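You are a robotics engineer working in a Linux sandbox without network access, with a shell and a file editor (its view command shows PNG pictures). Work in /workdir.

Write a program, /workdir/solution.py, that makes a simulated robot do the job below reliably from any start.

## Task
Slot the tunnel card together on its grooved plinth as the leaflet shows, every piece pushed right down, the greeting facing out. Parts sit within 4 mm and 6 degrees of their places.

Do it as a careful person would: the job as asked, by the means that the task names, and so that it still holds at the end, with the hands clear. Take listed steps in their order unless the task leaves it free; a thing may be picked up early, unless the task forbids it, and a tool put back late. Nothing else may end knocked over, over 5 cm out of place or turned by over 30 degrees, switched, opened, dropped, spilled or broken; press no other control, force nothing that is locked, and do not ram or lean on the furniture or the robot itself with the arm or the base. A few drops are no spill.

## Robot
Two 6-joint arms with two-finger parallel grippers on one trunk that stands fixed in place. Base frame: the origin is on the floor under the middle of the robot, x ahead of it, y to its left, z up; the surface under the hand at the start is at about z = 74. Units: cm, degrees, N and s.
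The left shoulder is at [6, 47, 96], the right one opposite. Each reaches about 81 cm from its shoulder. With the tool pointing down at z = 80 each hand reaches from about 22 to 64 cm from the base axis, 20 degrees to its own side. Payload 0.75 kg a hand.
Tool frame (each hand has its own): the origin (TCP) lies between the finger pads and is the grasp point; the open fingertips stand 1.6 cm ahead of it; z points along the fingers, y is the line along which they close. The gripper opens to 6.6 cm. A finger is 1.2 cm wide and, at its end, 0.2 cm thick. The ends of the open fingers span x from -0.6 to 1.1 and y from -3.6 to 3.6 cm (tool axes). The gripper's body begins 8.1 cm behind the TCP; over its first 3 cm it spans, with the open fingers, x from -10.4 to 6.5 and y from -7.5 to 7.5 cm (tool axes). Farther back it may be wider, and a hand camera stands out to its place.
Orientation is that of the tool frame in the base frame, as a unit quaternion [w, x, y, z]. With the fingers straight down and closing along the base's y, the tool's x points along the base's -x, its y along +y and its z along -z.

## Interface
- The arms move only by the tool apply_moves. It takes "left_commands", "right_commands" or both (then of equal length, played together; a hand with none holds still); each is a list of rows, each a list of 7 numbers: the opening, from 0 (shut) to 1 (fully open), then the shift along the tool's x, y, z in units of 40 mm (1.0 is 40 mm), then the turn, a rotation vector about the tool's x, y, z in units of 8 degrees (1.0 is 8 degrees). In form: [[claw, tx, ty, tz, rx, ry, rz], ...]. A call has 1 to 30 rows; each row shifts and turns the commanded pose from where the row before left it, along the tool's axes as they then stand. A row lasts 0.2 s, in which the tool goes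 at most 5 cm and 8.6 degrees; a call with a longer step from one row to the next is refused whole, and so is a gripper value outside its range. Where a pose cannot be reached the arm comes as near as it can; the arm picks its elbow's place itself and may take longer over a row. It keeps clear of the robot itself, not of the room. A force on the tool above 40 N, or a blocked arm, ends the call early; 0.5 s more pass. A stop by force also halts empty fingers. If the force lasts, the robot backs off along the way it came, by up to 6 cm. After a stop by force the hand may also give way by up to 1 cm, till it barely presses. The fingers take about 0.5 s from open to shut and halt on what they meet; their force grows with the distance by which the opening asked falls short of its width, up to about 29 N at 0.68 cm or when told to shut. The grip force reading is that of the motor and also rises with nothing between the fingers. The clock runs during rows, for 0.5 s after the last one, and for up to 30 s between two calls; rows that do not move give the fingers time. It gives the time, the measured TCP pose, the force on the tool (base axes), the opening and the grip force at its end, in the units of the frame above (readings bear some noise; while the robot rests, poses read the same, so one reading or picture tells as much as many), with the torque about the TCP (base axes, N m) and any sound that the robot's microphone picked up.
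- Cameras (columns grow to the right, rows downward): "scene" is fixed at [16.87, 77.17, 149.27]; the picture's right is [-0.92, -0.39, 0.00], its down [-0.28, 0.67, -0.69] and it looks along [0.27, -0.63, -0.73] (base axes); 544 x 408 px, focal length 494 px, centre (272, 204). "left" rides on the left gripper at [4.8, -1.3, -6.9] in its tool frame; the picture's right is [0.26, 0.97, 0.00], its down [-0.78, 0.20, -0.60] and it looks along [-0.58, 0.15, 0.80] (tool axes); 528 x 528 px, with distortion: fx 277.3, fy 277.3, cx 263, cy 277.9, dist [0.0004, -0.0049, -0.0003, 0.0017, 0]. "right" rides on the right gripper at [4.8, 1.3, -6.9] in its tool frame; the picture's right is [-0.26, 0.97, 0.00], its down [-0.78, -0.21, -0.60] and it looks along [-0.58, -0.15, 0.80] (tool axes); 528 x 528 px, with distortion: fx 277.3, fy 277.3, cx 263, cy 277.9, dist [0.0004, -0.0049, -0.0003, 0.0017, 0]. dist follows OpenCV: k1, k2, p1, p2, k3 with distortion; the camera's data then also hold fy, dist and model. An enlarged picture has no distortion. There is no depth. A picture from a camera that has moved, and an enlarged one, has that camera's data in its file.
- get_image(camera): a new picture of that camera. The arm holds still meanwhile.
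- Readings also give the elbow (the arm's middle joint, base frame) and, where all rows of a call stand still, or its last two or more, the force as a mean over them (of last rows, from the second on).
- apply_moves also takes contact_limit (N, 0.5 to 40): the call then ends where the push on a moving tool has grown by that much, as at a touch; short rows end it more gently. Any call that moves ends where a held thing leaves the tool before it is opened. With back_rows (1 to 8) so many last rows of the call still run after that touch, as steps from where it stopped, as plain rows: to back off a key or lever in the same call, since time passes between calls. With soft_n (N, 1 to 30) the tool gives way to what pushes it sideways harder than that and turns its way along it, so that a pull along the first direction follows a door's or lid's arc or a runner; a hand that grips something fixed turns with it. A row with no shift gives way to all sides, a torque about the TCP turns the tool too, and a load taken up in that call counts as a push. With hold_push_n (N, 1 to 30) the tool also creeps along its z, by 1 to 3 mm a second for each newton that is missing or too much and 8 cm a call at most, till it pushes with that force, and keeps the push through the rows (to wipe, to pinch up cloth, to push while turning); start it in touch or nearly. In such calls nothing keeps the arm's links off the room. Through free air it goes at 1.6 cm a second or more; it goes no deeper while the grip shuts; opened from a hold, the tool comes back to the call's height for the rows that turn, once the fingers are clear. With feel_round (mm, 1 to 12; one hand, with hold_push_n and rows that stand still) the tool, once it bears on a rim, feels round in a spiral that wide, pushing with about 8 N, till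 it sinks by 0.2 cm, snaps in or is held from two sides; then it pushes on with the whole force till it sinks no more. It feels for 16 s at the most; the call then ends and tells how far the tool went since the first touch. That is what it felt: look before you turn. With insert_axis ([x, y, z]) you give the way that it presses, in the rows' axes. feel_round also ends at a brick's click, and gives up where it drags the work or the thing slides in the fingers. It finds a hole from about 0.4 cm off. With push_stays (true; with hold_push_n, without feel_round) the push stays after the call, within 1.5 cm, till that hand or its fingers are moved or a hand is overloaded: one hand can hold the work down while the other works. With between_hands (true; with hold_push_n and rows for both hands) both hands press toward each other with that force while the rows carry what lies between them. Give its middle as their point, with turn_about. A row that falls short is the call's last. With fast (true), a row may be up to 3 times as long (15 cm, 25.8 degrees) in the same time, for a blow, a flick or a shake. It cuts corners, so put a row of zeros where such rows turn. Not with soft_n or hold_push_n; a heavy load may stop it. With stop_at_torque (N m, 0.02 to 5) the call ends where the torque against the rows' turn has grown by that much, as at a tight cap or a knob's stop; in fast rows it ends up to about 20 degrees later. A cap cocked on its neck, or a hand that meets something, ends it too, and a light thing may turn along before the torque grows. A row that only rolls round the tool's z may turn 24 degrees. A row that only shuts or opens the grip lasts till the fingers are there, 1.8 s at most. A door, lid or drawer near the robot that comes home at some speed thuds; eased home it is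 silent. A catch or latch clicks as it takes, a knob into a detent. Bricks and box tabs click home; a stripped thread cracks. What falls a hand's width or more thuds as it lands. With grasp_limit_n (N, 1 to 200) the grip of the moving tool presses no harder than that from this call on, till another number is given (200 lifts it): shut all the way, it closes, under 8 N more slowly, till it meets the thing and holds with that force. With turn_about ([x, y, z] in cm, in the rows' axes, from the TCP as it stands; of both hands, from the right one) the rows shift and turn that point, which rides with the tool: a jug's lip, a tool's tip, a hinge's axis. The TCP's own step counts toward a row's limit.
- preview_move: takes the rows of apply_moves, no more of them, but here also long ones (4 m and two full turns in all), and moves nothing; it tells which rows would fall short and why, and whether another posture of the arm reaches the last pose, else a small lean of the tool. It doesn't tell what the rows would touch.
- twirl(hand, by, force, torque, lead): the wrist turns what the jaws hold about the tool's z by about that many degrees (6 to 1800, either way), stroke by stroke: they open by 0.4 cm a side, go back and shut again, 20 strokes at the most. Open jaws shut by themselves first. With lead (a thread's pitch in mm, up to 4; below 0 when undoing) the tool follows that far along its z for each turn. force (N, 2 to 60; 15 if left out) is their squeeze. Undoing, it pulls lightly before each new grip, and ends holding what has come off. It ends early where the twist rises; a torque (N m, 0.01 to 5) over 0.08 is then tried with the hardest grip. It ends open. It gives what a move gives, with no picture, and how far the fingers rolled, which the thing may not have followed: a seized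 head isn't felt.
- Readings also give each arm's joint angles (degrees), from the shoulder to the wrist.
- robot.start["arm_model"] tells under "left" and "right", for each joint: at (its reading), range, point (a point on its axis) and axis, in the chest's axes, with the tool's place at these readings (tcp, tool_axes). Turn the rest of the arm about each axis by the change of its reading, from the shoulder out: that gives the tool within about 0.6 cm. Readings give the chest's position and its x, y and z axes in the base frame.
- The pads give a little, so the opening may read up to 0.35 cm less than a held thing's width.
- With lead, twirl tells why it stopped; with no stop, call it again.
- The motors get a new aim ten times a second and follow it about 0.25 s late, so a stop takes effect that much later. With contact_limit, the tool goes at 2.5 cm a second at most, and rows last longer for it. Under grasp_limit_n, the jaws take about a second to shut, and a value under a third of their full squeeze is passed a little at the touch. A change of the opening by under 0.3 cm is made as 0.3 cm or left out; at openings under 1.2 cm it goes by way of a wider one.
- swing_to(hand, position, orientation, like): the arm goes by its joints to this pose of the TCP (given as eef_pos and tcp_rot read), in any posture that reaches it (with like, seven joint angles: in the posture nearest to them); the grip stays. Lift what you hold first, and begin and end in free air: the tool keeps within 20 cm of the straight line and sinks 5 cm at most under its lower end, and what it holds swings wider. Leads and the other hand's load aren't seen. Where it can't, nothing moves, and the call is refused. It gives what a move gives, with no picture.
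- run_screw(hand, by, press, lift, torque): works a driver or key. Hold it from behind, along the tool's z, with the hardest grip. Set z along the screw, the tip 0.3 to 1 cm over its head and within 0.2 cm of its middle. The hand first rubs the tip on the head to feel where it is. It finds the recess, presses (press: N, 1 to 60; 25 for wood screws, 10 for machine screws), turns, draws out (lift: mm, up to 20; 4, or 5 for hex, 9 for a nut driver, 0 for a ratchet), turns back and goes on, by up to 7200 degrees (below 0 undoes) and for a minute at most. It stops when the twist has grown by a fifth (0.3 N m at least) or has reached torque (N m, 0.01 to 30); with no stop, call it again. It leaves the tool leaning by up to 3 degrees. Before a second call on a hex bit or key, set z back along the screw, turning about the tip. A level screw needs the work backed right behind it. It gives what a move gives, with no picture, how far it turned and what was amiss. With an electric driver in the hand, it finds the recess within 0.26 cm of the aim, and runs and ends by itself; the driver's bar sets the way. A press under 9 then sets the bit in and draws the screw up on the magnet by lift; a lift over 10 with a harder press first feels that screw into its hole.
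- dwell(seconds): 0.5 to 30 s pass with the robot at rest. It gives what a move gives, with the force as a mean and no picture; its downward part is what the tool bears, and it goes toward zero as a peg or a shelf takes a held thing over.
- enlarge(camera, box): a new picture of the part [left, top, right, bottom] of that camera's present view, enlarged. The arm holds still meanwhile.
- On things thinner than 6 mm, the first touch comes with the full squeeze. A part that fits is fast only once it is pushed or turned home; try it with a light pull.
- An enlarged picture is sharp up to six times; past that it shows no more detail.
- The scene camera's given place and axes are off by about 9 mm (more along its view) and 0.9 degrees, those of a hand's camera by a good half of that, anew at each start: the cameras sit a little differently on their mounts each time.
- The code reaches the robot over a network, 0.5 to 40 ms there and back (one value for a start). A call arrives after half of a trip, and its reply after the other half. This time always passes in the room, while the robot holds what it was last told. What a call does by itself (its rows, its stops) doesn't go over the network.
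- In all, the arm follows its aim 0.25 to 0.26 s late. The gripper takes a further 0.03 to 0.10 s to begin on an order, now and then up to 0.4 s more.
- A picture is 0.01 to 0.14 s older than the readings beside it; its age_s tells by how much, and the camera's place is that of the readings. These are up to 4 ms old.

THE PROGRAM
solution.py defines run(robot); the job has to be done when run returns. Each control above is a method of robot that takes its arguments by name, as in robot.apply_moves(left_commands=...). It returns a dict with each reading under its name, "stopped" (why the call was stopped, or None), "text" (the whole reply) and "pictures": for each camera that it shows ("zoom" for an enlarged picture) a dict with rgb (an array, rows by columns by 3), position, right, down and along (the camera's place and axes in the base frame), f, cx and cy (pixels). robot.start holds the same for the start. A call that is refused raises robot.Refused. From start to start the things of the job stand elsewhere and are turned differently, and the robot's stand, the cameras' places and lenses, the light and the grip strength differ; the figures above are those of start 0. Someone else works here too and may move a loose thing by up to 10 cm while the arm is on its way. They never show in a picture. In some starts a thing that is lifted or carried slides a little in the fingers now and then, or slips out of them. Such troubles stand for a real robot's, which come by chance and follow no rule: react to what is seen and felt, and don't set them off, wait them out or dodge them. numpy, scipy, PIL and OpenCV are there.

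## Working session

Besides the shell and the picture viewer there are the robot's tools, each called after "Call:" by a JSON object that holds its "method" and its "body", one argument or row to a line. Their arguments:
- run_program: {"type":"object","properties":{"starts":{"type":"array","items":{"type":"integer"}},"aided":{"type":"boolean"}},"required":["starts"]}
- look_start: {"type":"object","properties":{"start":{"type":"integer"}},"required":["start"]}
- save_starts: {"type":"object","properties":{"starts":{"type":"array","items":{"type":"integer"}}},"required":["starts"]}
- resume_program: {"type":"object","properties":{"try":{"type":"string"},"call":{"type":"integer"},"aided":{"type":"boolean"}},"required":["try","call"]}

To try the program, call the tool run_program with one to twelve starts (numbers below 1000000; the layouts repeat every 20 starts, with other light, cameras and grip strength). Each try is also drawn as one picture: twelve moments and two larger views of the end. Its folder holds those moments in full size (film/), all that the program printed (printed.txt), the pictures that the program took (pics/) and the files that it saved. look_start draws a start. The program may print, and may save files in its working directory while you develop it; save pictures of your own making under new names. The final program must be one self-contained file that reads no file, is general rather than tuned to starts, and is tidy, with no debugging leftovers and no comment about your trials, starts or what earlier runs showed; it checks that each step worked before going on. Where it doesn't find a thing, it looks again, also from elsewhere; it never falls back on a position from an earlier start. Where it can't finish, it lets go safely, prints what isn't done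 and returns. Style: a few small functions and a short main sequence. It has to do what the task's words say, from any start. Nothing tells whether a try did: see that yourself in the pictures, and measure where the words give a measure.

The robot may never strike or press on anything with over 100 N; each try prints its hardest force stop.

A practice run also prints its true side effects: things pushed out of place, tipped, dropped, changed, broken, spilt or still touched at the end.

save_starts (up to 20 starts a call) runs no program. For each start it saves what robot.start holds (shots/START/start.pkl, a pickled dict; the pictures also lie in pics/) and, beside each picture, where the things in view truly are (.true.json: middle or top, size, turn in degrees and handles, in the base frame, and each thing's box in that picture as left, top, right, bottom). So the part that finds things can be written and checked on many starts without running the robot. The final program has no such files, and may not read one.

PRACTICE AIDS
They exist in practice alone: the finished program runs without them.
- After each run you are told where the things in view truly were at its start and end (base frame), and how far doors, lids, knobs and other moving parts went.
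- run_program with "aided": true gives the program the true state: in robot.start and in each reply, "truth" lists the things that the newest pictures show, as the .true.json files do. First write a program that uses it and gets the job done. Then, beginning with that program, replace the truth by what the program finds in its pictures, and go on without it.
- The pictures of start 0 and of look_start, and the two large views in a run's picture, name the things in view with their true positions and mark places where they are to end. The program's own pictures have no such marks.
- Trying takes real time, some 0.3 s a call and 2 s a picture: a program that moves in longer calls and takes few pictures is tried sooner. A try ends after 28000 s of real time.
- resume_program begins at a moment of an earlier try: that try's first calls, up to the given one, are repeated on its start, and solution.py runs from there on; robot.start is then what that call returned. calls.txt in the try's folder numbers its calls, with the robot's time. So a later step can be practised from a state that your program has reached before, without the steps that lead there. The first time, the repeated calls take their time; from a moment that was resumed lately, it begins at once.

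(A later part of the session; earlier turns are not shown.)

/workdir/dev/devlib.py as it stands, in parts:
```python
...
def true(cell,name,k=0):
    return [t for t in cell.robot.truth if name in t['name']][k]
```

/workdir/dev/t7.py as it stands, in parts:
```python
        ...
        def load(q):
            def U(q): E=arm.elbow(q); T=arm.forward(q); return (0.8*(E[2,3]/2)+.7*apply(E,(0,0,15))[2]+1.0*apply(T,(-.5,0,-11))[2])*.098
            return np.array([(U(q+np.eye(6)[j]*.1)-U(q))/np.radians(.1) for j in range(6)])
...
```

```bash
cd /workdir && cat src/c_vision.py src/d_plinth.py src/e_pieces.py
```

```text
# ---------------------------------------------------------------- fitting shapes to pictures

class View:
    """A picture without distortion, its camera's pose and the bodies that block its sight."""

    def __init__(self, picture, camera, joints=None, blockers=()):
        self.rgb = picture["rgb"]
        self.f, self.centre = picture["f"], np.array([picture["cx"], picture["cy"]]) - 0.5
        self.camera, self.joints, self.blockers = camera, joints, list(blockers)

    def pixels(self, points):
        seen = apply(inv(self.camera), points)
        return self.f * seen[..., :2] / np.maximum(seen[..., 2:], 1e-3) + self.centre

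    def colours(self, pixels):
        """The colours at an array of pixels; nan outside the picture."""
        pixels = np.clip(pixels, -9, 9999).astype(np.float32)
        return cv2.remap(np.float32(self.rgb), pixels[..., 0], pixels[..., 1], cv2.INTER_LINEAR,
                         borderValue=(np.nan,) * 3)

    def sees(self, points, blockers=()):
        pixels, eye = self.pixels(points), self.camera[:3, 3]
        free = np.all((pixels > 4) & (pixels < np.array(self.rgb.shape[1::-1]) - 5), axis=1)
        for body in [*self.blockers, *blockers]:
            free &= ~body.hides(eye, points)
        return free

    def plan(self, T, half, scale):
        """The picture laid onto the plane z = 0 of T, scale pixels a cm; half gives its half sizes."""
        x, y = np.meshgrid(*[(np.arange(2 * h * scale) + 0.5) / scale - h for h in half])
        return self.colours(self.pixels(apply(T, np.dstack([x, y, 0 * x]))))


def edge(start, end, spacing, dark=0.0, weight=1.0):
    """Points along a straight edge: rows of place, direction, dark side and weight.
    dark is 1 where the darker side lies to the left seen from above, 0 where it is not known."""
    start, way = np.array(start, float), np.subtract(end, start)
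    count = max(1, round(norm(way) / spacing))
    places = start + (np.arange(count)[:, None] + 0.5) / count * way
    return np.c_[places, np.tile([*(way / norm(way)), dark, weight], (count, 1))]


class Slab:
    """A flat body: its outline, counter-clockwise, is drawn out from z = low to z = high."""

    def __init__(self, outline, low, high, spacing=0.5, marks=()):
        self.outline, self.low, self.high = np.array(outline, float), low, high
        ring = np.c_[self.outline, np.zeros(len(outline))]
        self.rim = np.vstack([edge(a, b, spacing) for a, b in zip(ring, np.roll(ring, -1, axis=0))])
        self.marks = np.vstack([np.zeros((0, 8)), *marks])
        self.body = Body(np.vstack([ring + (0, 0, low), ring + (0, 0, high)]))
        skin = np.vstack([self.rim[:, :3] * size for size in (1, 0.7, 0.4)]) + (0, 0, high)
        self.skin = skin[np.unique(np.round(skin / 0.6), axis=0, return_index=True)[1]]

    def edges(self, eye):
        """The edge points that face an eye."""
        near, far = (self.high, self.low) if eye[2] > (self.low + self.high) / 2 else (self.low, self.high)
        sight = eye - self.rim[:, :3]
        facing = (sight[:, 0] * self.rim[:, 4] - sight[:, 1] * self.rim[:, 3]) / norm(sight, axis=1) > 0.1
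        rise = np.eye(8)[2]
        return np.vstack([self.rim + near * rise, self.rim[facing] + far * rise, self.marks])


class Group:
    """Shapes that keep their poses to each other."""

    def __init__(self, parts):
        self.parts = parts

    def edges(self, eye):
        rows = [(shape.edges(apply(inv(T), eye)), T) for shape, T in self.parts]
        return np.vstack([np.c_[apply(T, e[:, :3]), e[:, 3:6] @ T[:3, :3].T, e[:, 6:]] for e, T in rows])


def rounded(half_x, half_y, radius):
    return [(sx * (half_x - radius) + radius * np.cos(a), sy * (half_y - radius) + radius * np.sin(a))
            for quarter, (sx, sy) in enumerate(((1, 1), (-1, 1), (-1, -1), (1, -1)))
            for a in np.radians(90 * quarter + np.array([0, 45, 90]))]


def scan(view, T, edges, reach, blockers):
    """Reads the contrast across each visible edge point, reach pixels to both sides, in half pixels.
    Gives it with the points' weights and their motion across the edge for a twist of T."""
    edges = edges[view.sees(apply(T, edges[:, :3]), blockers)]
    if not len(edges):
        return np.zeros((0, 4 * reach + 5)), np.zeros(0), np.zeros((0, 6))
    at = view.pixels(apply(T, edges[:, :3]))
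    along = view.pixels(apply(T, edges[:, :3] + 0.01 * edges[:, 3:6])) - at
    along /= norm(along, axis=1, keepdims=True) + 1e-12
    across = along[:, ::-1] * (-1, 1)
    line = at[:, None] + np.arange(-reach - 1.5, reach + 1.6, 0.5)[None, :, None] * across[:, None]
    colours = sum(view.colours(line + k * along[:, None]) for k in (-1, 0, 1)) / 3
    change = (colours[:, 2:] - colours[:, :-2]) / np.sqrt(colours[:, 1:-1].mean(2, keepdims=True) + 20)
    contrast = np.where(edges[:, 6:7] == 0, norm(change, axis=2), change.sum(2) * edges[:, 6:7] / 1.7)
    contrast = cv2.GaussianBlur(np.nan_to_num(contrast).clip(0), (5, 1), 1.0)
    local = inv(view.camera) @ T
    seen = apply(local, edges[:, :3])
    pull = np.c_[across, -(across * seen[:, :2]).sum(1) / seen[:, 2]] * view.f / seen[:, 2:] @ local[:3, :3]
    return contrast, edges[:, 7], np.c_[pull, np.radians(np.cross(edges[:, :3], pull))]


def scan_all(views, shape, T, reach, blockers):
    parts = [scan(v, T, shape.edges(apply(inv(T), v.camera[:3, 3])), reach, blockers) for v in views]
    return [np.concatenate(part) for part in zip(*parts)]


def best_twist(contrast, weight, motion, spread):
    """Searches twists of about this spread for the one that lays most points on edges."""
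    rng = np.random.default_rng(0)
    middle, rows = contrast.shape[1] // 2, np.arange(len(contrast))
    peaks = np.minimum(contrast, 1.5) * (contrast >= cv2.dilate(contrast, np.ones((1, 5))))
    tries = rng.normal(size=(2000, 6)) * spread
    for blur in np.geomspace(max(middle / 10, 2), 1.5, 5):
        merit = peaks
        for gap in range(1, int(2 * blur) + 1):
            merit = np.maximum(merit, cv2.dilate(peaks, np.ones((1, 2 * gap + 1))) * np.exp(-(gap / blur) ** 2 / 2))
        cells = np.clip(np.rint(middle + 2 * tries @ motion.T).astype(int), 0, 2 * middle)
        score = merit[rows, cells] @ weight / weight.sum() - 0.004 * ((tries / spread) ** 2).sum(1)
        best = tries[np.argsort(-score)[:40]]
        stiffness = motion.T @ motion / len(motion) * (6 / blur) ** 2 + np.diag(9 / spread ** 2)
        tries = np.repeat(best, 30, axis=0)
        tries += rng.normal(size=tries.shape) @ np.linalg.cholesky(inv(stiffness)).T
        tries[:len(best)] = best
    return best[0]


@dataclass
class Fit:
    pose: np.ndarray
    share: float           # the share of the visible edge points that lie on edges in the pictures
    least: float           # that share for the way of moving in which it is least
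    stiffness: np.ndarray  # the inverse covariance of the pose's twist


def fit(views, shape, guess, spread, blockers=()):
    """Fits a shape's edges to the views, from a guess that is off by about the twist spread."""
    spread, T = np.array(spread, float), guess
    _, weight, motion = scan_all(views, shape, T, 1, blockers)
    if len(weight) < 8:
        return Fit(guess, 0.0, 0.0, np.diag(spread ** -2))
    reach = int(np.clip(2.5 * np.percentile(norm(motion * spread, axis=1), 80), 4, 70))
    T = T @ twist(best_twist(*scan_all(views, shape, T, reach, blockers), spread))
    for reach, tolerance in ((3, 2.0), (2, 1.0), (2, 0.6)):
        contrast, weight, motion = scan_all(views, shape, T, reach, blockers)
        if len(weight) < 8:
            return Fit(guess, 0.0, 0.0, np.diag(spread ** -2))
        rows, top = np.arange(len(weight)), contrast[:, 1:-1].argmax(1) + 1
        before, peak, after = (contrast[rows, top + k] for k in (-1, 0, 1))
        found = (peak > 0.3) & (peak >= before) & (peak >= after)
        offset = (top - contrast.shape[1] // 2 + (before - after) / (2 * (before - 2 * peak + after) - 1e-9) * found) / 2
        drift, step = untwist(inv(guess) @ T), np.zeros(6)
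        for _ in range(4):
            miss = offset - motion @ step
            trust = found * weight / (1 + (miss / tolerance) ** 2) ** 2
            stiffness = motion.T @ (motion * trust[:, None]) + np.diag(spread ** -2)
            step = np.linalg.solve(stiffness, motion.T @ (trust * offset) - drift / spread ** 2)
        T = T @ twist(step)
    agreed = weight * (found & (abs(miss) < 0.8))
    told, possible = (motion.T @ (motion * w[:, None]) + np.diag(spread ** -2) for w in (agreed, weight))
    return Fit(T, agreed.sum() / weight.sum(), eigh(told, possible, eigvals_only=True)[0], stiffness)


# ---------------------------------------------------------------- the plinth

GROOVE_HALF = 0.123


class Plinth(Slab):
    """Origin in the middle of the top, x along the grooves, y to the back."""
    half, height = np.array([8.0, 7.5]), 2.4
    grooves = [(0, 5.8 - 2 * k, 6.57) for k in range(5)] + [(-5.3, -4.2, 0.85), (5.3, -4.2, 0.85), (0, -6.2, 3.655)]

    def __init__(self, filled=()):
        """filled lists the grooves that hold a piece."""
        marks = []
        for index, (x, y, half) in enumerate(self.grooves):
            if index not in filled:
                c = np.array([(-half, -GROOVE_HALF, 0), (half, -GROOVE_HALF, 0),
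                              (half, GROOVE_HALF, 0), (-half, GROOVE_HALF, 0)]) + (x, y, 0)
                marks += [edge(c[k - 1], c[k], 0.7, dark=1, weight=1 if k % 2 else 3) for k in range(4)]
        super().__init__(rounded(*self.half, 0.4), -self.height, 0.0, 0.7, marks)


def plinth_patterns(scale):
    """What the plinth's top looks like from above: where it is brown, and where it has dark lines."""
    x, y = np.meshgrid(*[(np.arange(24 * scale) + 0.5) / scale - 12] * 2)
    top = (abs(x) < Plinth.half[0]) & (abs(y) < Plinth.half[1])
    rim = (abs(x) < Plinth.half[0] + 1.5) & (abs(y) < Plinth.half[1] + 1.5) & ~top
    lines = sum((abs(x - a) < half) & (abs(y - b) < 0.2) for a, b, half in Plinth.grooves)
    lines = cv2.GaussianBlur(lines.astype(np.float32), (0, 0), 0.2 * scale)
    return ((top / top.sum() - 0.5 * rim / rim.sum()).astype(np.float32),
            (lines / lines.sum() - top / top.sum()).astype(np.float32))


def detect_plinth(view, near, half, shape, spread, blockers=()):
    """Searches the level of the point near, half cm to each side of it, for the plinth."""
    scale = 6
    colours = np.nan_to_num(view.plan(shift(*near), (half + 12, half + 12), scale), nan=50) + 6
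    smooth = cv2.morphologyEx(colours, cv2.MORPH_CLOSE, np.ones((5, 5)))
    brown = np.clip((np.log(smooth[..., 0] / smooth[..., 2]) - 0.1) / 0.2, 0, 1)
    dark = np.clip(np.log(smooth.sum(2) / colours.sum(2)) / 0.6, 0, 1) * brown
    top, lines = plinth_patterns(scale)
    hits = []
    for angle in range(0, 360, 4):
        spin = cv2.getRotationMatrix2D((12 * scale - 0.5,) * 2, -angle, 1)
        score = (cv2.matchTemplate(brown, cv2.warpAffine(top, spin, top.shape), cv2.TM_CCORR)
                 + 3 * cv2.matchTemplate(dark, cv2.warpAffine(lines, spin, top.shape), cv2.TM_CCORR))
        _, value, _, place = cv2.minMaxLoc(score)
        hits.append((value, angle, place))
    _, angle, place = max(hits)
    guess = shift(*near) @ shift(*(np.array(place) / scale - half)) @ turn("z", angle)
    fits = []
    for quarter, y in ((0, 0), (2, 0), (0, 1.5), (0, -1.5), (2, 1.5), (2, -1.5), (1, 0), (3, 0)):
        T = guess @ turn("z", 90 * quarter) @ shift(y=y)
        fits.append(fit([view], shape, fit([view], shape, T, spread, blockers).pose, np.array(spread) / 2, blockers))
        if fits[-1].least > 0.65:
            break
    return max(fits, key=lambda f: f.share + f.least)



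# ---------------------------------------------------------------- the pieces and their holders

HALF_CARD, HOLDER_HEIGHT, GROOVE_DEPTH = 0.1, 1.1, 1.2
NOTCH_X, NOTCH_DEPTH = 5.14, 0.8
UPRIGHT = turn("x", 90)


def mirrored(right_half):
    return [*right_half, *((-x, y) for x, y in reversed(right_half))]


class Kind(Slab):
    """A cut of card. Origin in the middle of its lower edge, x to the right, y up, z to the front."""

    def __init__(self, right_half, spacing, face, grips):
        super().__init__(mirrored(right_half), -HALF_CARD, HALF_CARD, spacing)
        self.foot, self.height = max(x for x, y in right_half if y == 0), max(y for _, y in right_half)
        self.holder = Slab(rounded(self.foot + 0.72, 0.8, 0.3), 0, HOLDER_HEIGHT, spacing)
        self.face = np.array([(x, y, HALF_CARD) for x, y in mirrored(face)])
        self.grips = grips


KINDS = {
    "panel": Kind([(6.5, 0), (6.5, 11.2), (5.49, 11.2), (5.29, 10.8), (5.29, 10.4), (4.99, 10.4), (4.99, 10.8),
                   (4.79, 11.2)], 0.35,
                  face=list(itertools.product((5.2, 5.5, 5.8), np.arange(4, 9.5, 0.3))),
                  grips=[(5.0, 9.2), (3.3, 9.7)]),
    "strip": Kind([(5, 0), (5, 3.4)], 0.25, face=list(itertools.product(np.arange(0.2, 4.8, 0.4), (2.2, 2.6))),
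                  grips=[(0, 2.0), (1.5, 2.0), (3, 2.0)]),
    "butterfly": Kind([(0.8, 0), (0.8, 3.62), (1.0, 3.68), (1.25, 3.9), (1.35, 4.2), (1.3, 4.42), (1.5, 4.47),
                       (1.65, 4.65), (1.85, 5.0), (2.15, 5.27), (2.45, 5.45), (2.58, 5.68), (2.5, 5.9), (2.25, 6.0),
                       (1.6, 5.98), (1.0, 5.8), (0.55, 5.52), (0.15, 5.2), (0.1, 5.4)], 0.15,
                      face=list(itertools.product(np.arange(0.05, 1.2, 0.12), np.arange(4, 5.2, 0.12))),
                      grips=[(0.9, 4.7), (0.6, 4.5)]),
    "plaque": Kind([(3.6, 0), (3.6, 3.6)], 0.2, face=list(itertools.product(np.arange(0.2, 3.4, 0.4), (2.2, 2.8))),
                   grips=[(0, 2.3), (1.2, 2.3), (2.4, 2.3)]),
}

# In the leaflet's order: name, cut, colour as log ratios of red and blue to green, groove.
PIECES = {
    "yellow back panel": ("panel", (0.12, -0.48), 0),
    "purple frame": ("panel", (0.38, 0.64), 1),
    "green frame": ("panel", (-0.13, -0.32), 2),
    "pink frame": ("panel", (0.32, 0.1), 3),
    "white frame": ("panel", (0.03, -0.06), 4),
    "left strip": ("strip", (0.15, 0.17), None),
    "right strip": ("strip", (0.15, 0.17), None),
    "orange butterfly": ("butterfly", (0.23, -0.27), 5),
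    "blue butterfly": ("butterfly", (-0.04, 0.05), 6),
    "greeting plaque": ("plaque", (0.08, -0.16), 7),
}

# The holders of the project board, from its middle: x to the right, y to the back.
BOARD_HALF = np.array([40.0, 14.0])
HOLDERS = [("panel", -31.8, 10), ("panel", -31.8, 0.5), ("panel", -31.8, -9), ("panel", 31.8, 10),
           ("panel", 31.8, 0.5), ("strip", -16.8, 5), ("strip", -16.8, -4.5), ("plaque", 16.8, 3),
           ("butterfly", 17, -9), ("butterfly", 29, -9)]


class Piece:
    """A piece, its holder's pose, its pose while it is loose, and its seat in the plinth's frame."""

    def __init__(self, name, holder):
        cut, _, self.groove = PIECES[name]
        self.name, self.kind, self.holder = name, KINDS[cut], holder
        self.pose, self.state = holder @ UPRIGHT, "waiting"
        if self.groove is None:
            height = KINDS["panel"].height - GROOVE_DEPTH - 2 * NOTCH_DEPTH
            x = -NOTCH_X if name.startswith("left") else NOTCH_X
            self.seat = shift(x, Plinth.grooves[2][1], height) @ turn("z", 90) @ UPRIGHT
        else:
            self.seat = shift(*Plinth.grooves[self.groove][:2], -GROOVE_DEPTH) @ UPRIGHT
```

```bash
cd /workdir && cat src/f_cell.py src/g_calibrate.py src/h_survey.py
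```

```text
# ---------------------------------------------------------------- the work place

BOARD_TOP, PLINTH_TOP = 75.1, 77.5
HOME = np.array([25.0, -15, 95, 0, 95, 25])
OPEN, SIGHT = 6.0, 20.0
BARE_PLINTH = Plinth()


class Cell:
    """The arms and what is known of the things round them."""

    def __init__(self, robot):
        self.robot = robot
        self.arms = [Arm(robot, "left"), Arm(robot, "right")]
        self.plinth = self.board = None
        self.pieces = []

    def other(self, arm):
        return self.arms[arm is self.arms[0]]

    def seated(self):
        return [piece for piece in self.pieces if piece.state == "seated"]

    def things(self, without=()):
        """The shapes and poses of what stands on the board, but for the ones named."""
        things = {} if self.plinth is None else {"plinth": (BARE_PLINTH, self.plinth)}
        for piece in self.pieces:
            things[piece.name + " holder"] = piece.kind.holder, piece.holder
            if piece.state != "held":
                things[piece.name] = piece.kind, self.plinth @ piece.seat if piece.state == "seated" else piece.pose
        return [thing for name, thing in things.items() if name not in without]

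    def blockers(self, arm, without=()):
        """What may hide things from an arm's camera, besides its fingers."""
        other = self.other(arm)
        bodies = other.bodies(other.joints, other.width, laden=False)
        return bodies + [shape.body.at(T) for shape, T in self.things(without)]

    def obstacles(self, arm, without=()):
        """Points on all that an arm must keep clear of; the leaflet stands behind the board."""
        other = self.other(arm)
        points = [body.cloud() for body in other.bodies(other.joints, other.opening)]
        points += [apply(T, shape.skin) for shape, T in self.things(without)]
        along, up = (grid.ravel() for grid in np.meshgrid(np.arange(-40, 41, 4), np.arange(0, 28, 4)))
        board = shift(44, 0, BOARD_TOP) @ turn("z", -90) if self.board is None else self.board
        return np.vstack([*points, apply(board, np.c_[along, BOARD_HALF[1] + 3 + up / 4, up])])

    def clearance(self, arm, q, points, opening=None, laden=True):
        bodies = arm.bodies(q, arm.opening if opening is None else opening, laden)
        floor = BOARD_TOP + (0 if self.pieces else KINDS["panel"].height + 2)
        return min(min(body.distance(points), body.corners[:, 2].min() - floor) for body in bodies)

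    def travel(self, arm, goal):
        """Goes by the joints to the joints goal, higher up where the direct way is not clear."""
        points, start = self.obstacles(arm), arm.aim
        needed = min(1.5, self.clearance(arm, start, points) - 0.2, self.clearance(arm, goal, points) - 0.2)

        def raised(q, height):
            return arm.joints_for(shift(z=height) @ arm.tool_at(q))

        ways = [[raised(start, a), raised(goal, b)] for a, b in ((0, 0), (6, 0), (0, 6), (6, 6), (13, 13))]
        for way in [*ways, [raised(start, 6), HOME, raised(goal, 6)], [raised(start, 13), HOME, raised(goal, 13)]]:
            stops = [start, *way, goal]
            aims = [q for a, b in zip(stops, stops[1:])
                    for q in np.linspace(a, b, 1 + int(abs(b - a).max() / 4 + 0.99))[1:]]
            if all(arm.slack(q) > -4 and self.clearance(arm, q, points) > needed for q in aims):
                arm.play(aims + [goal] * 3)
                arm.learn_sag()
                return
        raise Trouble(f"no clear way for the {arm.side} arm")

    def sighting(self, arm, target, bearing, elevation, distance, roll):
        """The joints that point the camera at a target."""
        camera = (shift(*target) @ turn("z", bearing - 90) @ turn("x", -90 - elevation) @ shift(z=-distance)
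                  @ turn("z", roll) @ turn("x", -SIGHT))
        return arm.joints_for(camera @ inv(arm.mount))

    def watch(self, arm, points, bearing, elevation, distance, blockers=()):
        """Brings the camera to where it sees these points, from as near the wished direction as may be."""
        target, options = (points.min(0) + points.max(0)) / 2, []
        for *change, roll in itertools.product((0, -15, 15, -30, 30, -50, 50, -75, 75), (0, -10, 10, 20, 30),
                                               (0, -4, 4, 9), range(0, 360, 30)):
            q = self.sighting(arm, target, *np.add((bearing, elevation, distance), change), roll)
            if arm.slack(q) > 5:
                options.append((norm(np.divide(change, (150, 80, 30))) + abs(q - arm.aim).max() / 1200, q))
        obstacles, best = self.obstacles(arm), (np.inf, None)
        for cost, q in sorted(options, key=lambda option: option[0]):
            if cost > best[0]:
                break
            view = View(arm.lens, arm.camera_at(q), q, arm.fingers(arm.tool_at(q), arm.opening))
            cost += 1.5 * (1 - view.sees(points, blockers).mean())
            if cost < best[0] and self.clearance(arm, q, obstacles) > 2:
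                best = cost, q
        if best[1] is None:
            raise Trouble(f"no place from which the {arm.side} camera sees {target.round()}")
        self.travel(arm, best[1])


# ---------------------------------------------------------------- finding the plinth, and the arms' errors by it

ERROR_SPREAD = np.array([0.5, 0.5, 0.5, 0.3, 0.5, 0.3, 1, 1, 1, 2.5, 2.5, 2.5, 0.35, 0.35, 0.35, 0.5, 0.5, 0.5])
MODEL_NOISE = np.diag(np.array([0.025, 0.025, 0.025, 0.05, 0.05, 0.05]) ** 2)
SURE = 0.55


def patch(middle, half_x, half_y, count=7):
    return np.array([np.add(middle, (x, y, 0)) for x in np.linspace(-half_x, half_x, count)
                     for y in np.linspace(-half_y, half_y, count)])


def search_plinth(cell, arm):
    """Looks over the table from one place after another till the plinth is seen."""
    for x, y in ((42, 10), (42, -5), (42, 25), (32, 5), (52, 5), (40, -20)):
        near = (x, y, PLINTH_TOP)
        cell.watch(arm, patch(near, 13, 18), 30 * arm.sign, 60, 36)
        found = detect_plinth(arm.look(), near, 22, BARE_PLINTH, (0.7, 0.7, 1.5, 3, 3, 2))
        if found.least > SURE:
            return level(found.pose, PLINTH_TOP)
    raise Trouble("the plinth was not found")


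def solve_errors(sightings, plinth):
    """Fits the errors of the arms and the plinth's place to sightings of the plinth.
    Gives the plinth's pose and by how many deviations each sighting misses."""
    arms = list(dict.fromkeys(arm for arm, *_ in sightings))
    whitening = [np.linalg.cholesky(inv(inv(stiffness) + MODEL_NOISE)).T for *_, stiffness in sightings]

    def misses(v):
        T, errors = shift(*v[:3]) @ turn("z", v[3]), dict(zip(arms, v[4:].reshape(-1, 18)))
        return np.array([W @ untwist(inv(arm.camera_at(q, errors[arm]) @ seen) @ T)
                         for (arm, q, seen, _), W in zip(sightings, whitening)])

    def residuals(v, trust):
        prior = v[4:] / np.tile(ERROR_SPREAD, len(arms))
        return np.r_[(misses(v) * trust[:, None]).ravel(), prior, (v[2] - PLINTH_TOP) / 0.05]

    v, trust = np.r_[plinth[:3, 3], heading(plinth), *(arm.errors for arm in arms)], np.ones(len(sightings))
    for _ in range(5):
        v = least_squares(residuals, v, method="lm", xtol=1e-3, ftol=1e-3, args=(trust,)).x
        size = norm(misses(v), axis=1)
        trust = 1 / np.sqrt(1 + (size / 4) ** 4)
        if size.max() < 4:
            break
    for arm, errors in zip(arms, v[4:].reshape(-1, 18)):
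        arm.errors = errors
    return shift(*v[:3]) @ turn("z", v[3]), size


def varied_viewpoints(cell, arm, count, rng):
    """Views of the plinth in postures that differ as much as may be, in an order that is short to go."""
    obstacles, chosen = cell.obstacles(arm), []
    free = [cell.sighting(arm, cell.plinth[:3, 3], *sight)
            for sight in rng.uniform((-120, 40, 23, 0), (120, 85, 35, 360), (1500, 4))]
    free = np.array([q for q in free if arm.slack(q) > 5 and abs(q[3]) < 110 and abs(q[5]) < 130
                     and cell.clearance(arm, q, obstacles) > 2])
    gaps = norm(free - arm.aim, axis=1)
    for _ in range(count):
        chosen.append(free[gaps.argmax()])
        gaps = np.minimum(gaps, norm((free - chosen[-1]) * (3, 2, 1.5, 1, 1.5, 0.7), axis=1))
    order = [arm.aim]
    while chosen:
        order.append(chosen.pop(np.argmin([abs(q - order[-1]).max() for q in chosen])))
    return order[1:]


def sight_plinth(cell, arm, rng):
    """Sightings of the plinth by one arm, from all round."""
    sightings = []
    for q in varied_viewpoints(cell, arm, 13, rng):
        cell.travel(arm, q)
        view = arm.look(apply(cell.plinth, BARE_PLINTH.body.corners), 1.0 if len(sightings) > 3 else 3.0)
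        found = fit([view], BARE_PLINTH, cell.plinth, (0.3, 0.3, 0.4, 0.7, 0.7, 0.7))
        if found.least < SURE:
            found = detect_plinth(view, cell.plinth[:3, 3], 12, BARE_PLINTH, (0.5, 0.5, 1, 3, 3, 2))
        if found.least > SURE:
            sightings.append((arm, view.joints, inv(view.camera) @ found.pose, found.stiffness))
            cell.plinth, _ = solve_errors(sightings, cell.plinth)
    cell.travel(arm, HOME)
    return sightings


def calibrate(cell):
    """Measures the errors of both arms from many views of the plinth; anew if the views disagree."""
    rng = np.random.default_rng(1)
    for arm in cell.arms:
        arm.grip(OPEN)
        cell.travel(arm, HOME)
    for _ in range(4):
        for arm in cell.arms:
            arm.errors = np.zeros(18)
        cell.plinth = search_plinth(cell, cell.arms[0])
        rounds = [sight_plinth(cell, arm, rng) for arm in cell.arms]
        if min(map(len, rounds)) >= 9:
            cell.plinth, misses = solve_errors(rounds[0] + rounds[1], cell.plinth)
            print("cal", list(map(len, rounds)), np.sort(misses)[-4:].round(1))
            if (misses > 6).sum() <= 2 and max(abs(arm.errors / ERROR_SPREAD).max() for arm in cell.arms) < 4:
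                return
    raise Trouble("the arms could not be measured against the plinth")


# ---------------------------------------------------------------- finding the board and telling the pieces apart

def holder_pattern(scale):
    """Where the board is tan from above, against the rings round the holders."""
    x, y = np.meshgrid(*[(np.arange(2 * h * scale) + 0.5) / scale - h for h in (44, 24)])
    tops, rings = (sum((abs(x - a) < KINDS[cut].foot + 0.72 + more) & (abs(y - b) < 0.8 + more)
                       for cut, a, b in HOLDERS) for more in (0, 1.5))
    return ((1.4 * tops - 0.4 * rings) / tops.sum()).astype(np.float32)


def match_board(views, plinth):
    """The board's pose by its holders, and how well they match."""
    scale, slack = 4, 16
    near = shift(*plinth[:2, 3], BOARD_TOP + HOLDER_HEIGHT) @ turn("z", -90)
    plans = np.log(np.array([view.plan(near, (44 + slack, 24 + slack), scale) for view in views]) + 6)
    red, green, blue = np.nan_to_num(plans).transpose(3, 0, 1, 2)
    tan = ((red - blue > 0.5) & (green - blue > red - green) & (red - green > 0.15)).max(0).astype(np.float32)
    pattern, hits = holder_pattern(scale), []
    for angle in np.arange(-12, 12.1, 0.5):
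        spin = cv2.getRotationMatrix2D((44 * scale - 0.5, 24 * scale - 0.5), -angle, 1)
        score = cv2.matchTemplate(tan, cv2.warpAffine(pattern, spin, pattern.shape[::-1]), cv2.TM_CCORR)
        _, value, _, place = cv2.minMaxLoc(score)
        hits.append((value, angle, place))
    _, angle, place = max(hits)
    board = near @ shift(*(np.array(place) / scale - slack), -HOLDER_HEIGHT) @ turn("z", angle)
    holders = Group([(KINDS[cut].holder, shift(x, y)) for cut, x, y in HOLDERS])
    for spread in (0.6, 0.2):
        cards = [KINDS[cut].body.at(board @ shift(x, y) @ UPRIGHT) for cut, x, y in HOLDERS]
        found = fit(views, holders, board, (spread, spread, 0.1, 0.1, 0.1, spread), cards)
        board = level(found.pose, BOARD_TOP)
    return board, found.share


def tints(view, points, blockers):
    """The colours of those points that the view shows, as log ratios of red and blue to green."""
    shown = view.sees(points, blockers)
    red, green, blue = np.log(view.colours(view.pixels(points)[None])[0][shown] + 6).T
    return np.c_[red - green, blue - green]


def name_pieces(views, board):
    """The pieces in the leaflet's order, told apart by cut and colour; None if one is hidden."""
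    holders = [board @ shift(x, y) for _, x, y in HOLDERS]
    cards = [KINDS[cut].body.at(T @ UPRIGHT) for (cut, _, _), T in zip(HOLDERS, holders)]
    ground = apply(board, patch((0, 0, 0), *(BOARD_HALF - 1.5), 20))
    greys = [np.median(tints(view, ground, cards), axis=0) for view in views]
    costs = []
    for (cut, _, _), T, card in zip(HOLDERS, holders, cards):
        face, others = apply(T @ UPRIGHT, KINDS[cut].face), [c for c in cards if c is not card]
        seen = np.vstack([tints(view, face, others) - grey for view, grey in zip(views, greys)
                          if apply(inv(T), view.camera[:3, 3])[1] < -5] or [np.zeros((0, 2))])
        if len(seen) < len(face) / 3:
            return None
        costs.append([norm(seen.mean(0) - colour) ** 2 + 99 * (cut != c) for c, colour, _ in PIECES.values()])
    _, order = linear_sum_assignment(np.transpose(costs))
    return [Piece(name, holders[k]) for name, k in zip(PIECES, order)]


def survey(cell):
    """Finds the board and the pieces on it, with more views as long as something is missing."""
    views = []
    for bearing, elevation in ((0, 52), (25, 60), (-25, 50), (0, 42)):
        for arm in cell.arms:
            middle = cell.plinth[:3, 3] + (0, -25 * arm.sign, 2)
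            cell.watch(arm, patch(middle, 14, 16), bearing * arm.sign, elevation, 38)
            views.append(arm.look())
            cell.travel(arm, HOME)
        board, match = match_board(views, cell.plinth)
        pieces = name_pieces(views, board) if match > 0.35 else None
        print("board", untwist(board), match)
        if pieces:
            cell.board, cell.pieces = board, pieces
            return
    raise Trouble("the board with its pieces was not found")
```

```bash
cd /workdir && cat src/i_push.py src/j_pick.py dev/devlib.py dev/x5.py dev/build.sh dev/off.py
```

```text
# ---------------------------------------------------------------- pushing the plinth round to face the robot

GYRATION, PUSH_HEIGHT = 10.6, PLINTH_TOP - 1.0


def list_pushes():
    """Pushes with a fingertip, as complex numbers in the plinth's frame: place, normal, force and length."""
    return np.array([(1j ** quarter * complex(across * Plinth.half[quarter % 2], -Plinth.half[1 - quarter % 2]),
                      1j ** (quarter + 1), 1j ** (quarter + 1) * np.exp(1j * slant), length)
                     for quarter, across, slant, length in itertools.product(
                         range(4), (-0.8, -0.4, 0, 0.4, 0.8), (-0.3, 0, 0.3), (0.8, 1.7, 3.2, 5.5))]).T


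def pushed(place, facing, pushes, share=1.0):
    """Where a share of each push takes a plinth that slides on its corners."""
    point, _, force, length = pushes
    angle = (point.conj() * force).imag / GYRATION ** 2 * length.real * share
    return place + facing * force * length * share * np.exp(0.5j * angle), facing * np.exp(1j * angle)


def rank_pushes(cell, goal):
    """The pushes that bring the plinth toward the goal, best first, each judged with the best one after it."""
    on_board, pushes = inv(cell.board) @ cell.plinth, list_pushes()
    posts = np.array([complex(x + k * KINDS[cut].foot, y) for cut, x, y in HOLDERS for k in (-1, -0.5, 0, 0.5, 1)])
    posts = posts[abs(posts.real) < 20]

    def cost(place, facing):
        finger = place + facing * (pushes[0] - pushes[1])
        total = 9 * np.clip(2.3 - abs(finger[..., None] - posts).min(-1), 0, None)
        for share in (0.5, 1.0):
            there, turned = pushed(place, facing, pushes, share)
            seen = (posts - there[..., None]) / turned[..., None]
            gap = np.maximum(abs(seen.real) - Plinth.half[0], abs(seen.imag) - Plinth.half[1]).min(-1)
            total = total + 3 * np.clip(1.1 - gap, 0, None) + 3 * np.clip(abs(there.imag + 1) - 6.5, 0, None)
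        return total, abs(np.angle(turned, deg=True)) / 4 + 0.7 * abs(there - goal), there, turned

    start = np.array(complex(*on_board[:2, 3])), np.exp(1j * np.radians(heading(on_board)))
    risk, rest, places, facings = cost(*start)
    later = np.add(*cost(places[:, None], facings[:, None])[:2]).min(1)
    return pushes.T[np.argsort(risk + 0.25 * rest + np.minimum(later + 0.5, rest))]


def push_poses(cell, push, tilt, bearing):
    """The tool's way for a push, with the hand leaning by tilt toward bearing; and the plinth's poses."""
    tool = turn("z", bearing + 180) @ turn("y", -tilt) @ DOWN @ shift(z=-TIP)
    tips = np.vstack([np.linspace(f.corners[:4], f.corners[4:8], 12).reshape(-1, 3) for f in Arm.fingers(tool, 0)])
    tips = tips[tips[:, 2] < PLINTH_TOP - PUSH_HEIGHT]
    way, plinths = [], []
    for share, gap in ((0, 1.0), (0, 0), (0.25, 0), (0.5, 0), (0.75, 0), (1, 0), (1, 0.8)):
        place, facing = pushed(0, 1, push, share)
        plinths.append(cell.plinth @ shift(place.real, place.imag) @ turn("z", np.angle(facing, deg=True)))
        normal = plinths[-1][:3, :3] @ (push[1].real, push[1].imag, 0)
        point = apply(plinths[-1], (push[0].real, push[0].imag, 0)) - normal * (gap + (tips @ normal).max())
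        if tool[:3, 2] @ normal < -0.25:
            return None
        way.append(shift(*point[:2], PUSH_HEIGHT) @ tool)
    return way, plinths


def plan_push(cell, goal):
    """The best push that an arm can make with room to spare: the arm and its way."""
    standing = np.vstack([np.zeros((0, 3)), *(apply(piece.seat, piece.kind.skin) for piece in cell.seated())])
    obstacles = {arm: cell.obstacles(arm, ["plinth", *(piece.name for piece in cell.seated())]) for arm in cell.arms}
    for push in rank_pushes(cell, goal):
        for tilt, bearing in itertools.product((15, 30, 45, 55), range(60, 301, 30)):
            way, plinths = push_poses(cell, push, tilt, bearing) or ([], [])
            for arm in sorted(cell.arms, key=lambda a: a.sign * cell.plinth[1, 3]) if way else []:
                poses = [shift(z=5) @ way[0], *way, shift(z=5) @ way[-1]]
                if all(arm.slack(q := arm.joints_for(T)) > 4
                       and cell.clearance(arm, q, np.vstack([obstacles[arm], apply(P, standing)]), 0) > 0.8
                       for T, P in zip(poses, [plinths[0], *plinths, plinths[-1]])):
                    return arm, poses, plinths[-1]
    raise Trouble("the plinth cannot be pushed")


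def locate_plinth(cell, arm):
    """Measures the plinth's pose; searches the board for it if it is not where it was."""
    shape = Plinth([piece.groove for piece in cell.seated()])
    for bearing, elevation in ((15, 62), (-15, 50), (45, 70)):
        cell.watch(arm, patch(cell.plinth[:3, 3], 10, 10), bearing * arm.sign, elevation, 30)
        view = arm.look(apply(cell.plinth, shape.body.corners), 3.0)
        found = fit([view], shape, cell.plinth, (0.8, 0.8, 0.15, 0.3, 0.3, 4))
        found = fit([view], shape, found.pose, (0.2, 0.2, 0.15, 0.3, 0.3, 1))
        if found.least < SURE:
            found = detect_plinth(arm.look(), cell.plinth[:3, 3], 14, shape, (0.5, 0.5, 0.15, 0.3, 0.3, 2))
        if found.least > SURE:
            cell.plinth = level(found.pose, PLINTH_TOP)
            return
    cell.plinth = search_plinth(cell, arm)


def face_plinth(cell):
    """Pushes the plinth to the front of the board, between the arms, with its front to the robot."""
    goal = complex(np.clip(cell.board[1, 3], -2, 3.5), -5.5)
    for _ in range(45):
        on_board = inv(cell.board) @ cell.plinth
        if abs(heading(on_board)) < 4 and abs(complex(*on_board[:2, 3]) - goal) < 1.5:
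            return
        arm, poses, expected = plan_push(cell, goal)
        if abs(cell.other(arm).aim - HOME).max() > 1:
            cell.travel(cell.other(arm), HOME)
        arm.opening = 0
        cell.travel(arm, arm.joints_for(poses[0]))
        arm.move(poses[1])
        arm.move(*poses[2:], step=0.8)
        cell.plinth, arm.opening = expected, OPEN
        locate_plinth(cell, arm)
        print(arm.side[0], untwist(inv(cell.board) @ cell.plinth)[[0, 1, 5]], untwist(inv(expected) @ cell.plinth)[[0, 1, 5]])
    raise Trouble("the plinth would not face the robot")


# ---------------------------------------------------------------- taking a piece

APPROACH, PICK_OPENING, RELEASE_OPENING = 3.0, 1.6, 0.75


def grasp(x, y, tilt, camera_side):
    """The tool in a piece's frame: fingertips at x, y, the hand leaning by tilt toward +x."""
    axes = np.array([(camera_side, 0, 0), (0, 0, camera_side), (0, -1, 0)], float).T
    return shift(x, y) @ turn("z", -tilt) @ pose(axes) @ shift(z=-TIP)


def rim(shape, T):
    return apply(T, shape.rim[::2, :3])


def locate_piece(cell, arm, piece):
    """Measures how a piece stands in its holder."""
    blockers = cell.blockers(arm, [piece.name, piece.name + " holder"])
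    for bearing, elevation in ((20, 50), (-20, 55), (45, 40)):
        outline = np.vstack([rim(piece.kind, piece.pose), rim(piece.kind.holder, piece.holder)])
        cell.watch(arm, outline, bearing * arm.sign, elevation, 20 + piece.kind.height / 2, blockers)
        view = arm.look(outline)
        holder = fit([view], piece.kind.holder, piece.holder, (0.3, 0.3, 0.1, 0.3, 0.3, 0.6),
                     [*blockers, piece.kind.body.at(piece.pose)])
        found = fit([view], piece.kind, holder.pose @ UPRIGHT, (0.1, 0.05, 0.08, 2, 0.5, 0.2),
                    [*blockers, piece.kind.holder.body.at(holder.pose)])
        print(piece.name, round(holder.share, 2), round(found.share, 2), untwist(inv(piece.pose) @ found.pose))
        if holder.share > 0.5 and found.share > 0.5:
            piece.holder, piece.pose = level(holder.pose, holder.pose[2, 3]), found.pose
            return
    raise Trouble(f"the {piece.name} is not in its holder")


def home_in(arm, T, rest=1):
    """Moves to a pose near by and takes out what the joints' friction leaves."""
    arm.move(T, step=1.0, rest=rest)
    if norm(arm.tool[:3, 3] - T[:3, 3]) > 0.25:
        arm.sag = arm.sag + 0.7 * np.clip(arm.aim - arm.joints, -1, 1)
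        arm.play([arm.aim])


def pick(cell, arm, piece, G):
    """Takes a piece out of its holder with the grasp G."""
    locate_piece(cell, arm, piece)
    T = piece.holder @ UPRIGHT @ shift(x=(inv(piece.holder) @ piece.pose)[0, 3]) @ G
    arm.opening = PICK_OPENING
    cell.travel(arm, arm.joints_for(T @ shift(z=-APPROACH)))
    home_in(arm, T)
    print("at", untwist(inv(T) @ arm.tool), arm.width)
    arm.grip(0)
    print("shut", untwist(inv(T) @ arm.tool), arm.width, arm.reply[arm.side + "_finger_force"])
    hold = inv(arm.tool) @ piece.pose
    arm.load, arm.hold, piece.state = piece, inv(G), "held"
    arm.move(shift(z=HOLDER_HEIGHT + 1.5) @ T, step=0.5)
    print("up", untwist(inv(G) @ inv(hold)), arm.width, arm.force)


def settle(arm, T, onward, point=(0, 0, 0), tolerance=0.08):
    """Brings a point of the tool to where T has it, with the joints ready to go on toward the pose onward."""
    q = arm.joints_for(T)
    run_up = np.sign(arm.joints_for(onward) - q) * (0.3, 0.3, 0.35, 0.5, 0.5, 0.5)
    for _ in range(5):
        arm.play([q - run_up * k for k in (1, 1, 0.67, 0.33, 0)])
        miss = apply(arm.tool, point) - apply(T, point)
        if norm(miss) < tolerance:
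            break
        arm.sag = arm.sag + 0.8 * np.clip(q - arm.joints, -1, 1)
    print("settle", _, miss, end=" ")


# ---- dev only
import os, pickle, time, sys
from PIL import Image
np.set_printoptions(precision=2, suppress=True, linewidth=170)
class Proxy:
    def __init__(s, robot, n=0): s._r=robot; s.n=n; s.start=robot.start; s.Refused=robot.Refused; s.truth=robot.start.get('truth')
    def __getattr__(s, name):
        f=getattr(s._r,name)
        def call(**kw):
            r=f(**kw); s.n+=1
            if r.get('truth'): s.truth=r['truth']
            return r
        return call
def freeze(o):
    if isinstance(o,(list,tuple)): return type(o)(freeze(x) for x in o)
    if isinstance(o,dict): return {k:freeze(v) for k,v in o.items()}
    if isinstance(o,Proxy): return None
    if isinstance(o,Arm): return ('@arm',o.side)
    if type(o).__name__ in ('View','Body','Piece','Fit'): return ('@obj',type(o).__name__,freeze({k:v for k,v in o.__dict__.items() if k not in('kind',)}))
    return o
def thaw(o,cell=None):
    if isinstance(o,tuple) and len(o) and isinstance(o[0],str):
        if o[0]=='@arm': return cell.arms[o[1]=='right']
        if o[0]=='@obj':
            c=globals()[o[1]]; x=c.__new__(c); x.__dict__.update(thaw(o[2],cell))
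            if o[1]=='Piece': x.kind=KINDS[PIECES[x.name][0]]
            return x
    if isinstance(o,(list,tuple)): return type(o)(thaw(x,cell) for x in o)
    if isinstance(o,dict): return {k:thaw(v,cell) for k,v in o.items()}
    return o
def checkpoint(cell,name):
    d=dict(n=cell.robot.n,cell=freeze({k:v for k,v in cell.__dict__.items() if k!='arms'}),arms=[freeze(a.__dict__) for a in cell.arms])
    pickle.dump(d,open(f'ck_{name}.pkl','wb')); print('CHECKPOINT',name,cell.robot.n)
def restore(robot,path):
    d=pickle.load(open(path,'rb')); cell=Cell.__new__(Cell); cell.arms=[Arm.__new__(Arm),Arm.__new__(Arm)]
    for a,x in zip(cell.arms,d['arms']): a.__dict__.update(thaw(x,cell))
    cell.__dict__.update(thaw(d['cell'],cell))
    cell.robot=Proxy(robot,d['n']) if robot else None
    for a in cell.arms: a.robot=cell.robot
    return cell
def keep(name,view):
    pickle.dump(freeze(view),open(name+'.pkl','wb')); Image.fromarray(view.rgb.astype('uint8')).save(name+'.png')
def load(path): return thaw(pickle.load(open(path,'rb')))
def draw(view,items,name,blockers=(),k=2):
    im=cv2.resize(view.rgb.astype('uint8'),None,fx=k,fy=k,interpolation=cv2.INTER_CUBIC)
    for shape,T in items:
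        e=shape.edges(apply(inv(T),view.camera[:3,3])); P=apply(T,e[:,:3]); ok=view.sees(P,blockers)
        for p in (view.pixels(P)[ok]+.5)*k-.5: cv2.circle(im,tuple(int(round(c*16)) for c in p),14,(0,255,0),-1,cv2.LINE_AA,4)
    Image.fromarray(im).save(name)
def true(cell,name,k=0):
    return [t for t in cell.robot.truth if name in t['name']][k]
def measure(cell,arm,obs):
    p=arm.load; C=arm.tool@arm.hold
    pts=np.vstack([rim(p.kind,C),rim(BARE_PLINTH,cell.plinth)])
    v=obs.look(pts); w=arm.look(); w.blockers+=[]
    bl=cell.blockers(obs,['plinth'])
    P=fit([v],Plinth([s.groove for s in cell.seated()]),cell.plinth,(.3,.3,.1,.2,.2,1),bl+[p.kind.body.at(C)]); v.blockers+=bl
    F=fit([v,w],p.kind,C,(.4,.4,.3,1.5,1.5,2),[BARE_PLINTH.body.at(P.pose)])
    print('\nmeasure',round(P.least,2),untwist(inv(cell.plinth)@P.pose),round(F.share,2),untwist(inv(C)@F.pose))
    cell.plinth=level(P.pose,P.pose[2,3]); arm.hold=inv(arm.tool)@F.pose
    return v
def run(robot):
    cell=restore(robot,'/workdir/runs/018_start9/ck_stage.pkl')
    arm,obs=cell.arms; p=arm.load; s=arm.sign
    measure(cell,arm,obs)
    corner=shift(x=s*p.kind.foot)
    def at(x,y,z,tilt,lean): return cell.plinth@shift(x,y,z+GROOVE_DEPTH)@p.seat@corner@turn('x',lean)@turn('z',-s*tilt)@inv(corner)@inv(arm.hold)
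    def rep(tag):
        C=inv(cell.plinth@shift(z=GROOVE_DEPTH)@p.seat@corner)@arm.tool@arm.hold@corner; u=untwist(C)
        print(tag,np.array([u[0],-u[2],u[1]]),u[3:],arm.force,arm.width)
    for trial,(lean,pre) in enumerate(((0,.25),(5,.25),(5,.5))):
        arm.move(at(-s*.4,.3,1,4,lean)); settle(arm,at(-s*.4,.3,.3,4,lean),at(-s*.4,.0,-.5,4,lean),apply(arm.hold@corner,(0,0,0))); rep('\nhover')
        arm.move(at(-s*.4,.3,-pre,4,lean),step=.2); rep('down')
        for y in (.15,0,-.15,-.3,-.45):
            arm.move(at(-s*.4,y,-pre,4,lean),step=.05); rep(y)
        arm.move(at(-s*.4,-.45,-pre-.4,4,lean),step=.1); rep('more')
        h=arm.hold; keep(f'o{trial}',measure(cell,arm,obs)); arm.hold=h
        arm.move(at(-s*.4,-.3,1,4,lean),step=.5,rest=2); measure(cell,arm,obs)
#!/bin/bash
cd /workdir; if [ -n "$1" ]; then cat $(ls src/*.py | grep -v z_main) dev/devlib.py dev/$1.py > solution.py; else cat src/*.py > solution.py; fi; python3 -m py_compile solution.py && wc -l solution.py
import glob
exec(''.join(open(f).read() for f in sorted(glob.glob('/workdir/src/*.py')))+open('/workdir/dev/devlib.py').read())
def grid(view,T,half,scale,step=1.0):
    im=np.nan_to_num(view.plan(T,half,scale)); im=(255*(im/255)**.75).astype('uint8')[::-1].copy(); ov=im.copy()
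    H,W=im.shape[:2]
    for x in np.arange(-int(half[0]),half[0],step):
        u=int(round((x+half[0])*scale-.5)); cv2.line(ov,(u,0),(u,H),(255,0,0) if x==0 else (0,255,255),1); cv2.putText(im,'%g'%x,(u+2,12),0,.4,(255,255,0))
    for y in np.arange(-int(half[1]),half[1],step):
        v=int(round((half[1]-y)*scale-.5)); cv2.line(ov,(0,v),(W,v),(255,0,0) if y==0 else (0,255,255),1); cv2.putText(im,'%g'%y,(2,v-2),0,.4,(255,255,0))
    return cv2.addWeighted(im,.7,ov,.3,0)
def stack(ims,name='/workdir/pics/a.png',cols=1):
    h=max(i.shape[0] for i in ims); w=max(i.shape[1] for i in ims)
    if cols==1: out=np.vstack([np.pad(i,((0,4),(0,w-i.shape[1]),(0,0))) for i in ims])
    else:
        ims=[np.pad(i,((0,h+4-i.shape[0]),(0,w+4-i.shape[1]),(0,0))) for i in ims]; ims+=[ims[0]*0]*(-len(ims)%cols)
        out=np.vstack([np.hstack(ims[k:k+cols]) for k in range(0,len(ims),cols)])
    Image.fromarray(out).save(name)
import json
def layout(s):
    class Rb: pass
    rb=Rb(); rb.start=pickle.load(open(f'/workdir/shots/{s}/start.pkl','rb')); T={}
    for f in glob.glob(f'/workdir/shots/{s}/pics/*.true.json'):
        for t in json.load(open(f))['things']: T[t['name']]=t
    cell=Cell(rb); b=T['grey project board']; p=T['grooved plinth']
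    cell.board=shift(*b['centre'])@turn('z',b['yaw']); cell.plinth=shift(*p['centre'][:2],77.5)@turn('z',p['yaw'])
    cell.pieces=[Piece(n,cell.board@shift(*HOLDERS[k][1:])) for n,k in zip(PIECES,(0,4,2,3,1,5,6,9,8,7))]
    for a in cell.arms: a.joints=a.aim=HOME
    return cell
```

```bash
cd /workdir && cat dev/t9.py; ls runs/019_start9 runs/018_start9; ls shots/0/pics; python3 -c "
import json
d=json.load(open('shots/0/pics/000_scene.true.json'))
print(d.keys())
for t in d['things']: print(t)
"
```

```text
exec(open('/workdir/dev/off.py').read())
def grasp(side,u,v,tilt):
    s,c=np.sin(np.radians(tilt)),np.cos(np.radians(tilt))
    return pose(np.array([(side*c,-s,0),(0,0,side),(-side*s,-c,0)]).T,(side*u,v,0))@shift(z=-TIP)
def check(cell,arm,piece,G,T,opening,up):
    pts=cell.obstacles(arm,without=[piece.name]); out=9
    for X in (T@G,T@G@shift(z=-3),shift(z=up)@T@G):
        q=arm.joints_for(X)
        if arm.slack(q)<4: return -9
        out=min(out,cell.clearance(arm,q,pts,opening))
    return out
cands={'panel':[(5,v,t) for v in (3.5,5,7,9.2) for t in (35,45,55,65)],'strip':[(u,2,t) for u in (0,1.5,3.3) for t in (15,25,35,45,55)],'butterfly':[(u,v,t) for u,v in((.6,4.5),(1.1,4.9)) for t in (30,40,50,60,70)],'plaque':[(u,2.3,t) for u in (-1,0,1.2,2.4) for t in (10,20,30,40,50,60)]}
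R={}
for s in range(20):
    cell=layout(s); cell.plinth=cell.board@shift(np.clip(cell.board[1,3],-2,3.5),-5.5,2.4)
    for p in cell.pieces:
        arm=cell.arms[int((inv(cell.board)@p.holder)[0,3]>0)]; cut=PIECES[p.name][0]
        row=[]
        for c in cands[cut]:
            G=grasp(arm.sign,*c); a=check(cell,arm,p,G,p.pose,1.4,3)
            if 'orange' in p.name: b=check(cell,cell.arms[0],p,grasp(-1,*c),cell.plinth@p.seat,.8,3)
            else: b=check(cell,arm,p,G,cell.plinth@p.seat,.8,3)
            row.append((a,b))
        R.setdefault(p.name,[]).append(row); p.state='seated'
for n,r in R.items():
    r=np.array(r); print(n); c=cands[PIECES[n][0]]
    print('  '+' | '.join(f"{c[k]} {np.median(r[:,k,0]):.1f} {np.median(r[:,k,1]):.1f} n{(r[:,k].min(1)>.25).sum()}" for k in range(len(c)) if (r[:,k].min(1)>.25).sum()>0))
    print('  best per layout',r.min(2).max(1).round(1))
runs/018_start9:
calls.txt
ck_stage.pkl
film
film.png
obs.pkl
obs.png
own.pkl
own.png
pics
printed.txt
solution.py

runs/019_start9:
calls.txt
film
film.png
o0.pkl
o0.png
o1.pkl
o1.png
o2.pkl
o2.png
pics
printed.txt
solution.py
000_left.json
000_left.png
000_left.true.json
000_right.json
000_right.png
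000_right.true.json
000_scene.json
000_scene.png
000_scene.true.json
dict_keys(['time_s', 'things'])
{'name': 'grooved plinth', 'centre': [43.7, 11.2, 76.3], 'size': [16.0, 15.0, 2.4], 'yaw': 87.0, 'tilt': 0, 'foot_top_z': [75.1, 77.5], 'box': [230, 164, 328, 245]}
{'name': 'yellow back panel', 'centre': [50.7, 45.0, 80.7], 'size': [13.0, 0.2, 11.2], 'yaw': -90.0, 'tilt': 0, 'foot_top_z': [75.1, 86.3], 'box': [133, 261, 187, 362]}
{'name': 'purple frame', 'centre': [41.3, -18.6, 80.7], 'size': [13.0, 0.2, 11.2], 'yaw': -90.0, 'tilt': 3, 'foot_top_z': [75.1, 86.3], 'box': [325, 85, 345, 139]}
{'name': 'green frame', 'centre': [31.4, 44.9, 80.7], 'size': [13.0, 0.2, 11.2], 'yaw': -90.0, 'tilt': 3, 'foot_top_z': [75.1, 86.3], 'box': [256, 300, 292, 406]}
{'name': 'pink frame', 'centre': [50.8, -18.6, 80.7], 'size': [13.0, 0.2, 11.2], 'yaw': -90.0, 'tilt': 3, 'foot_top_z': [75.1, 86.3], 'box': [287, 66, 310, 130]}
{'name': 'white frame', 'centre': [40.9, 45.0, 80.7], 'size': [13.0, 0.2, 11.2], 'yaw': -90.0, 'tilt': 3, 'foot_top_z': [75.1, 86.3], 'box': [195, 280, 236, 383]}
{'name': 'slotted strip', 'centre': [45.8, 30.0, 76.8], 'size': [10.0, 0.2, 3.4], 'yaw': -90.0, 'tilt': 0, 'foot_top_z': [75.1, 78.5], 'box': [219, 240, 244, 290]}
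{'name': 'slotted strip', 'centre': [36.3, 30.0, 76.8], 'size': [10.0, 0.2, 3.4], 'yaw': -90.0, 'tilt': 0, 'foot_top_z': [75.1, 78.5], 'box': [269, 255, 291, 307]}
{'name': 'orange card butterfly', 'centre': [32.0, -15.9, 78.1], 'size': [5.1, 0.2, 6.0], 'yaw': -90.0, 'tilt': 0, 'foot_top_z': [75.1, 81.1], 'box': [367, 116, 374, 141]}
{'name': 'blue card butterfly', 'centre': [32.0, -3.9, 78.1], 'size': [5.1, 0.2, 6.0], 'yaw': -90.0, 'tilt': 0, 'foot_top_z': [75.1, 81.1], 'box': [354, 147, 361, 173]}
{'name': 'greeting plaque', 'centre': [44.0, -3.6, 76.9], 'size': [7.2, 0.2, 3.6], 'yaw': -90.0, 'tilt': 0, 'foot_top_z': [75.1, 78.7], 'box': [298, 140, 309, 168]}
{'name': 'grey project board', 'centre': [40.9, 13.2, 75.1], 'size': [80.0, 28.0, 2.2], 'yaw': -90.0, 'tilt': 0, 'foot_top_z': [74.0, 76.2], 'box': [122, 98, 398, 408]}
```

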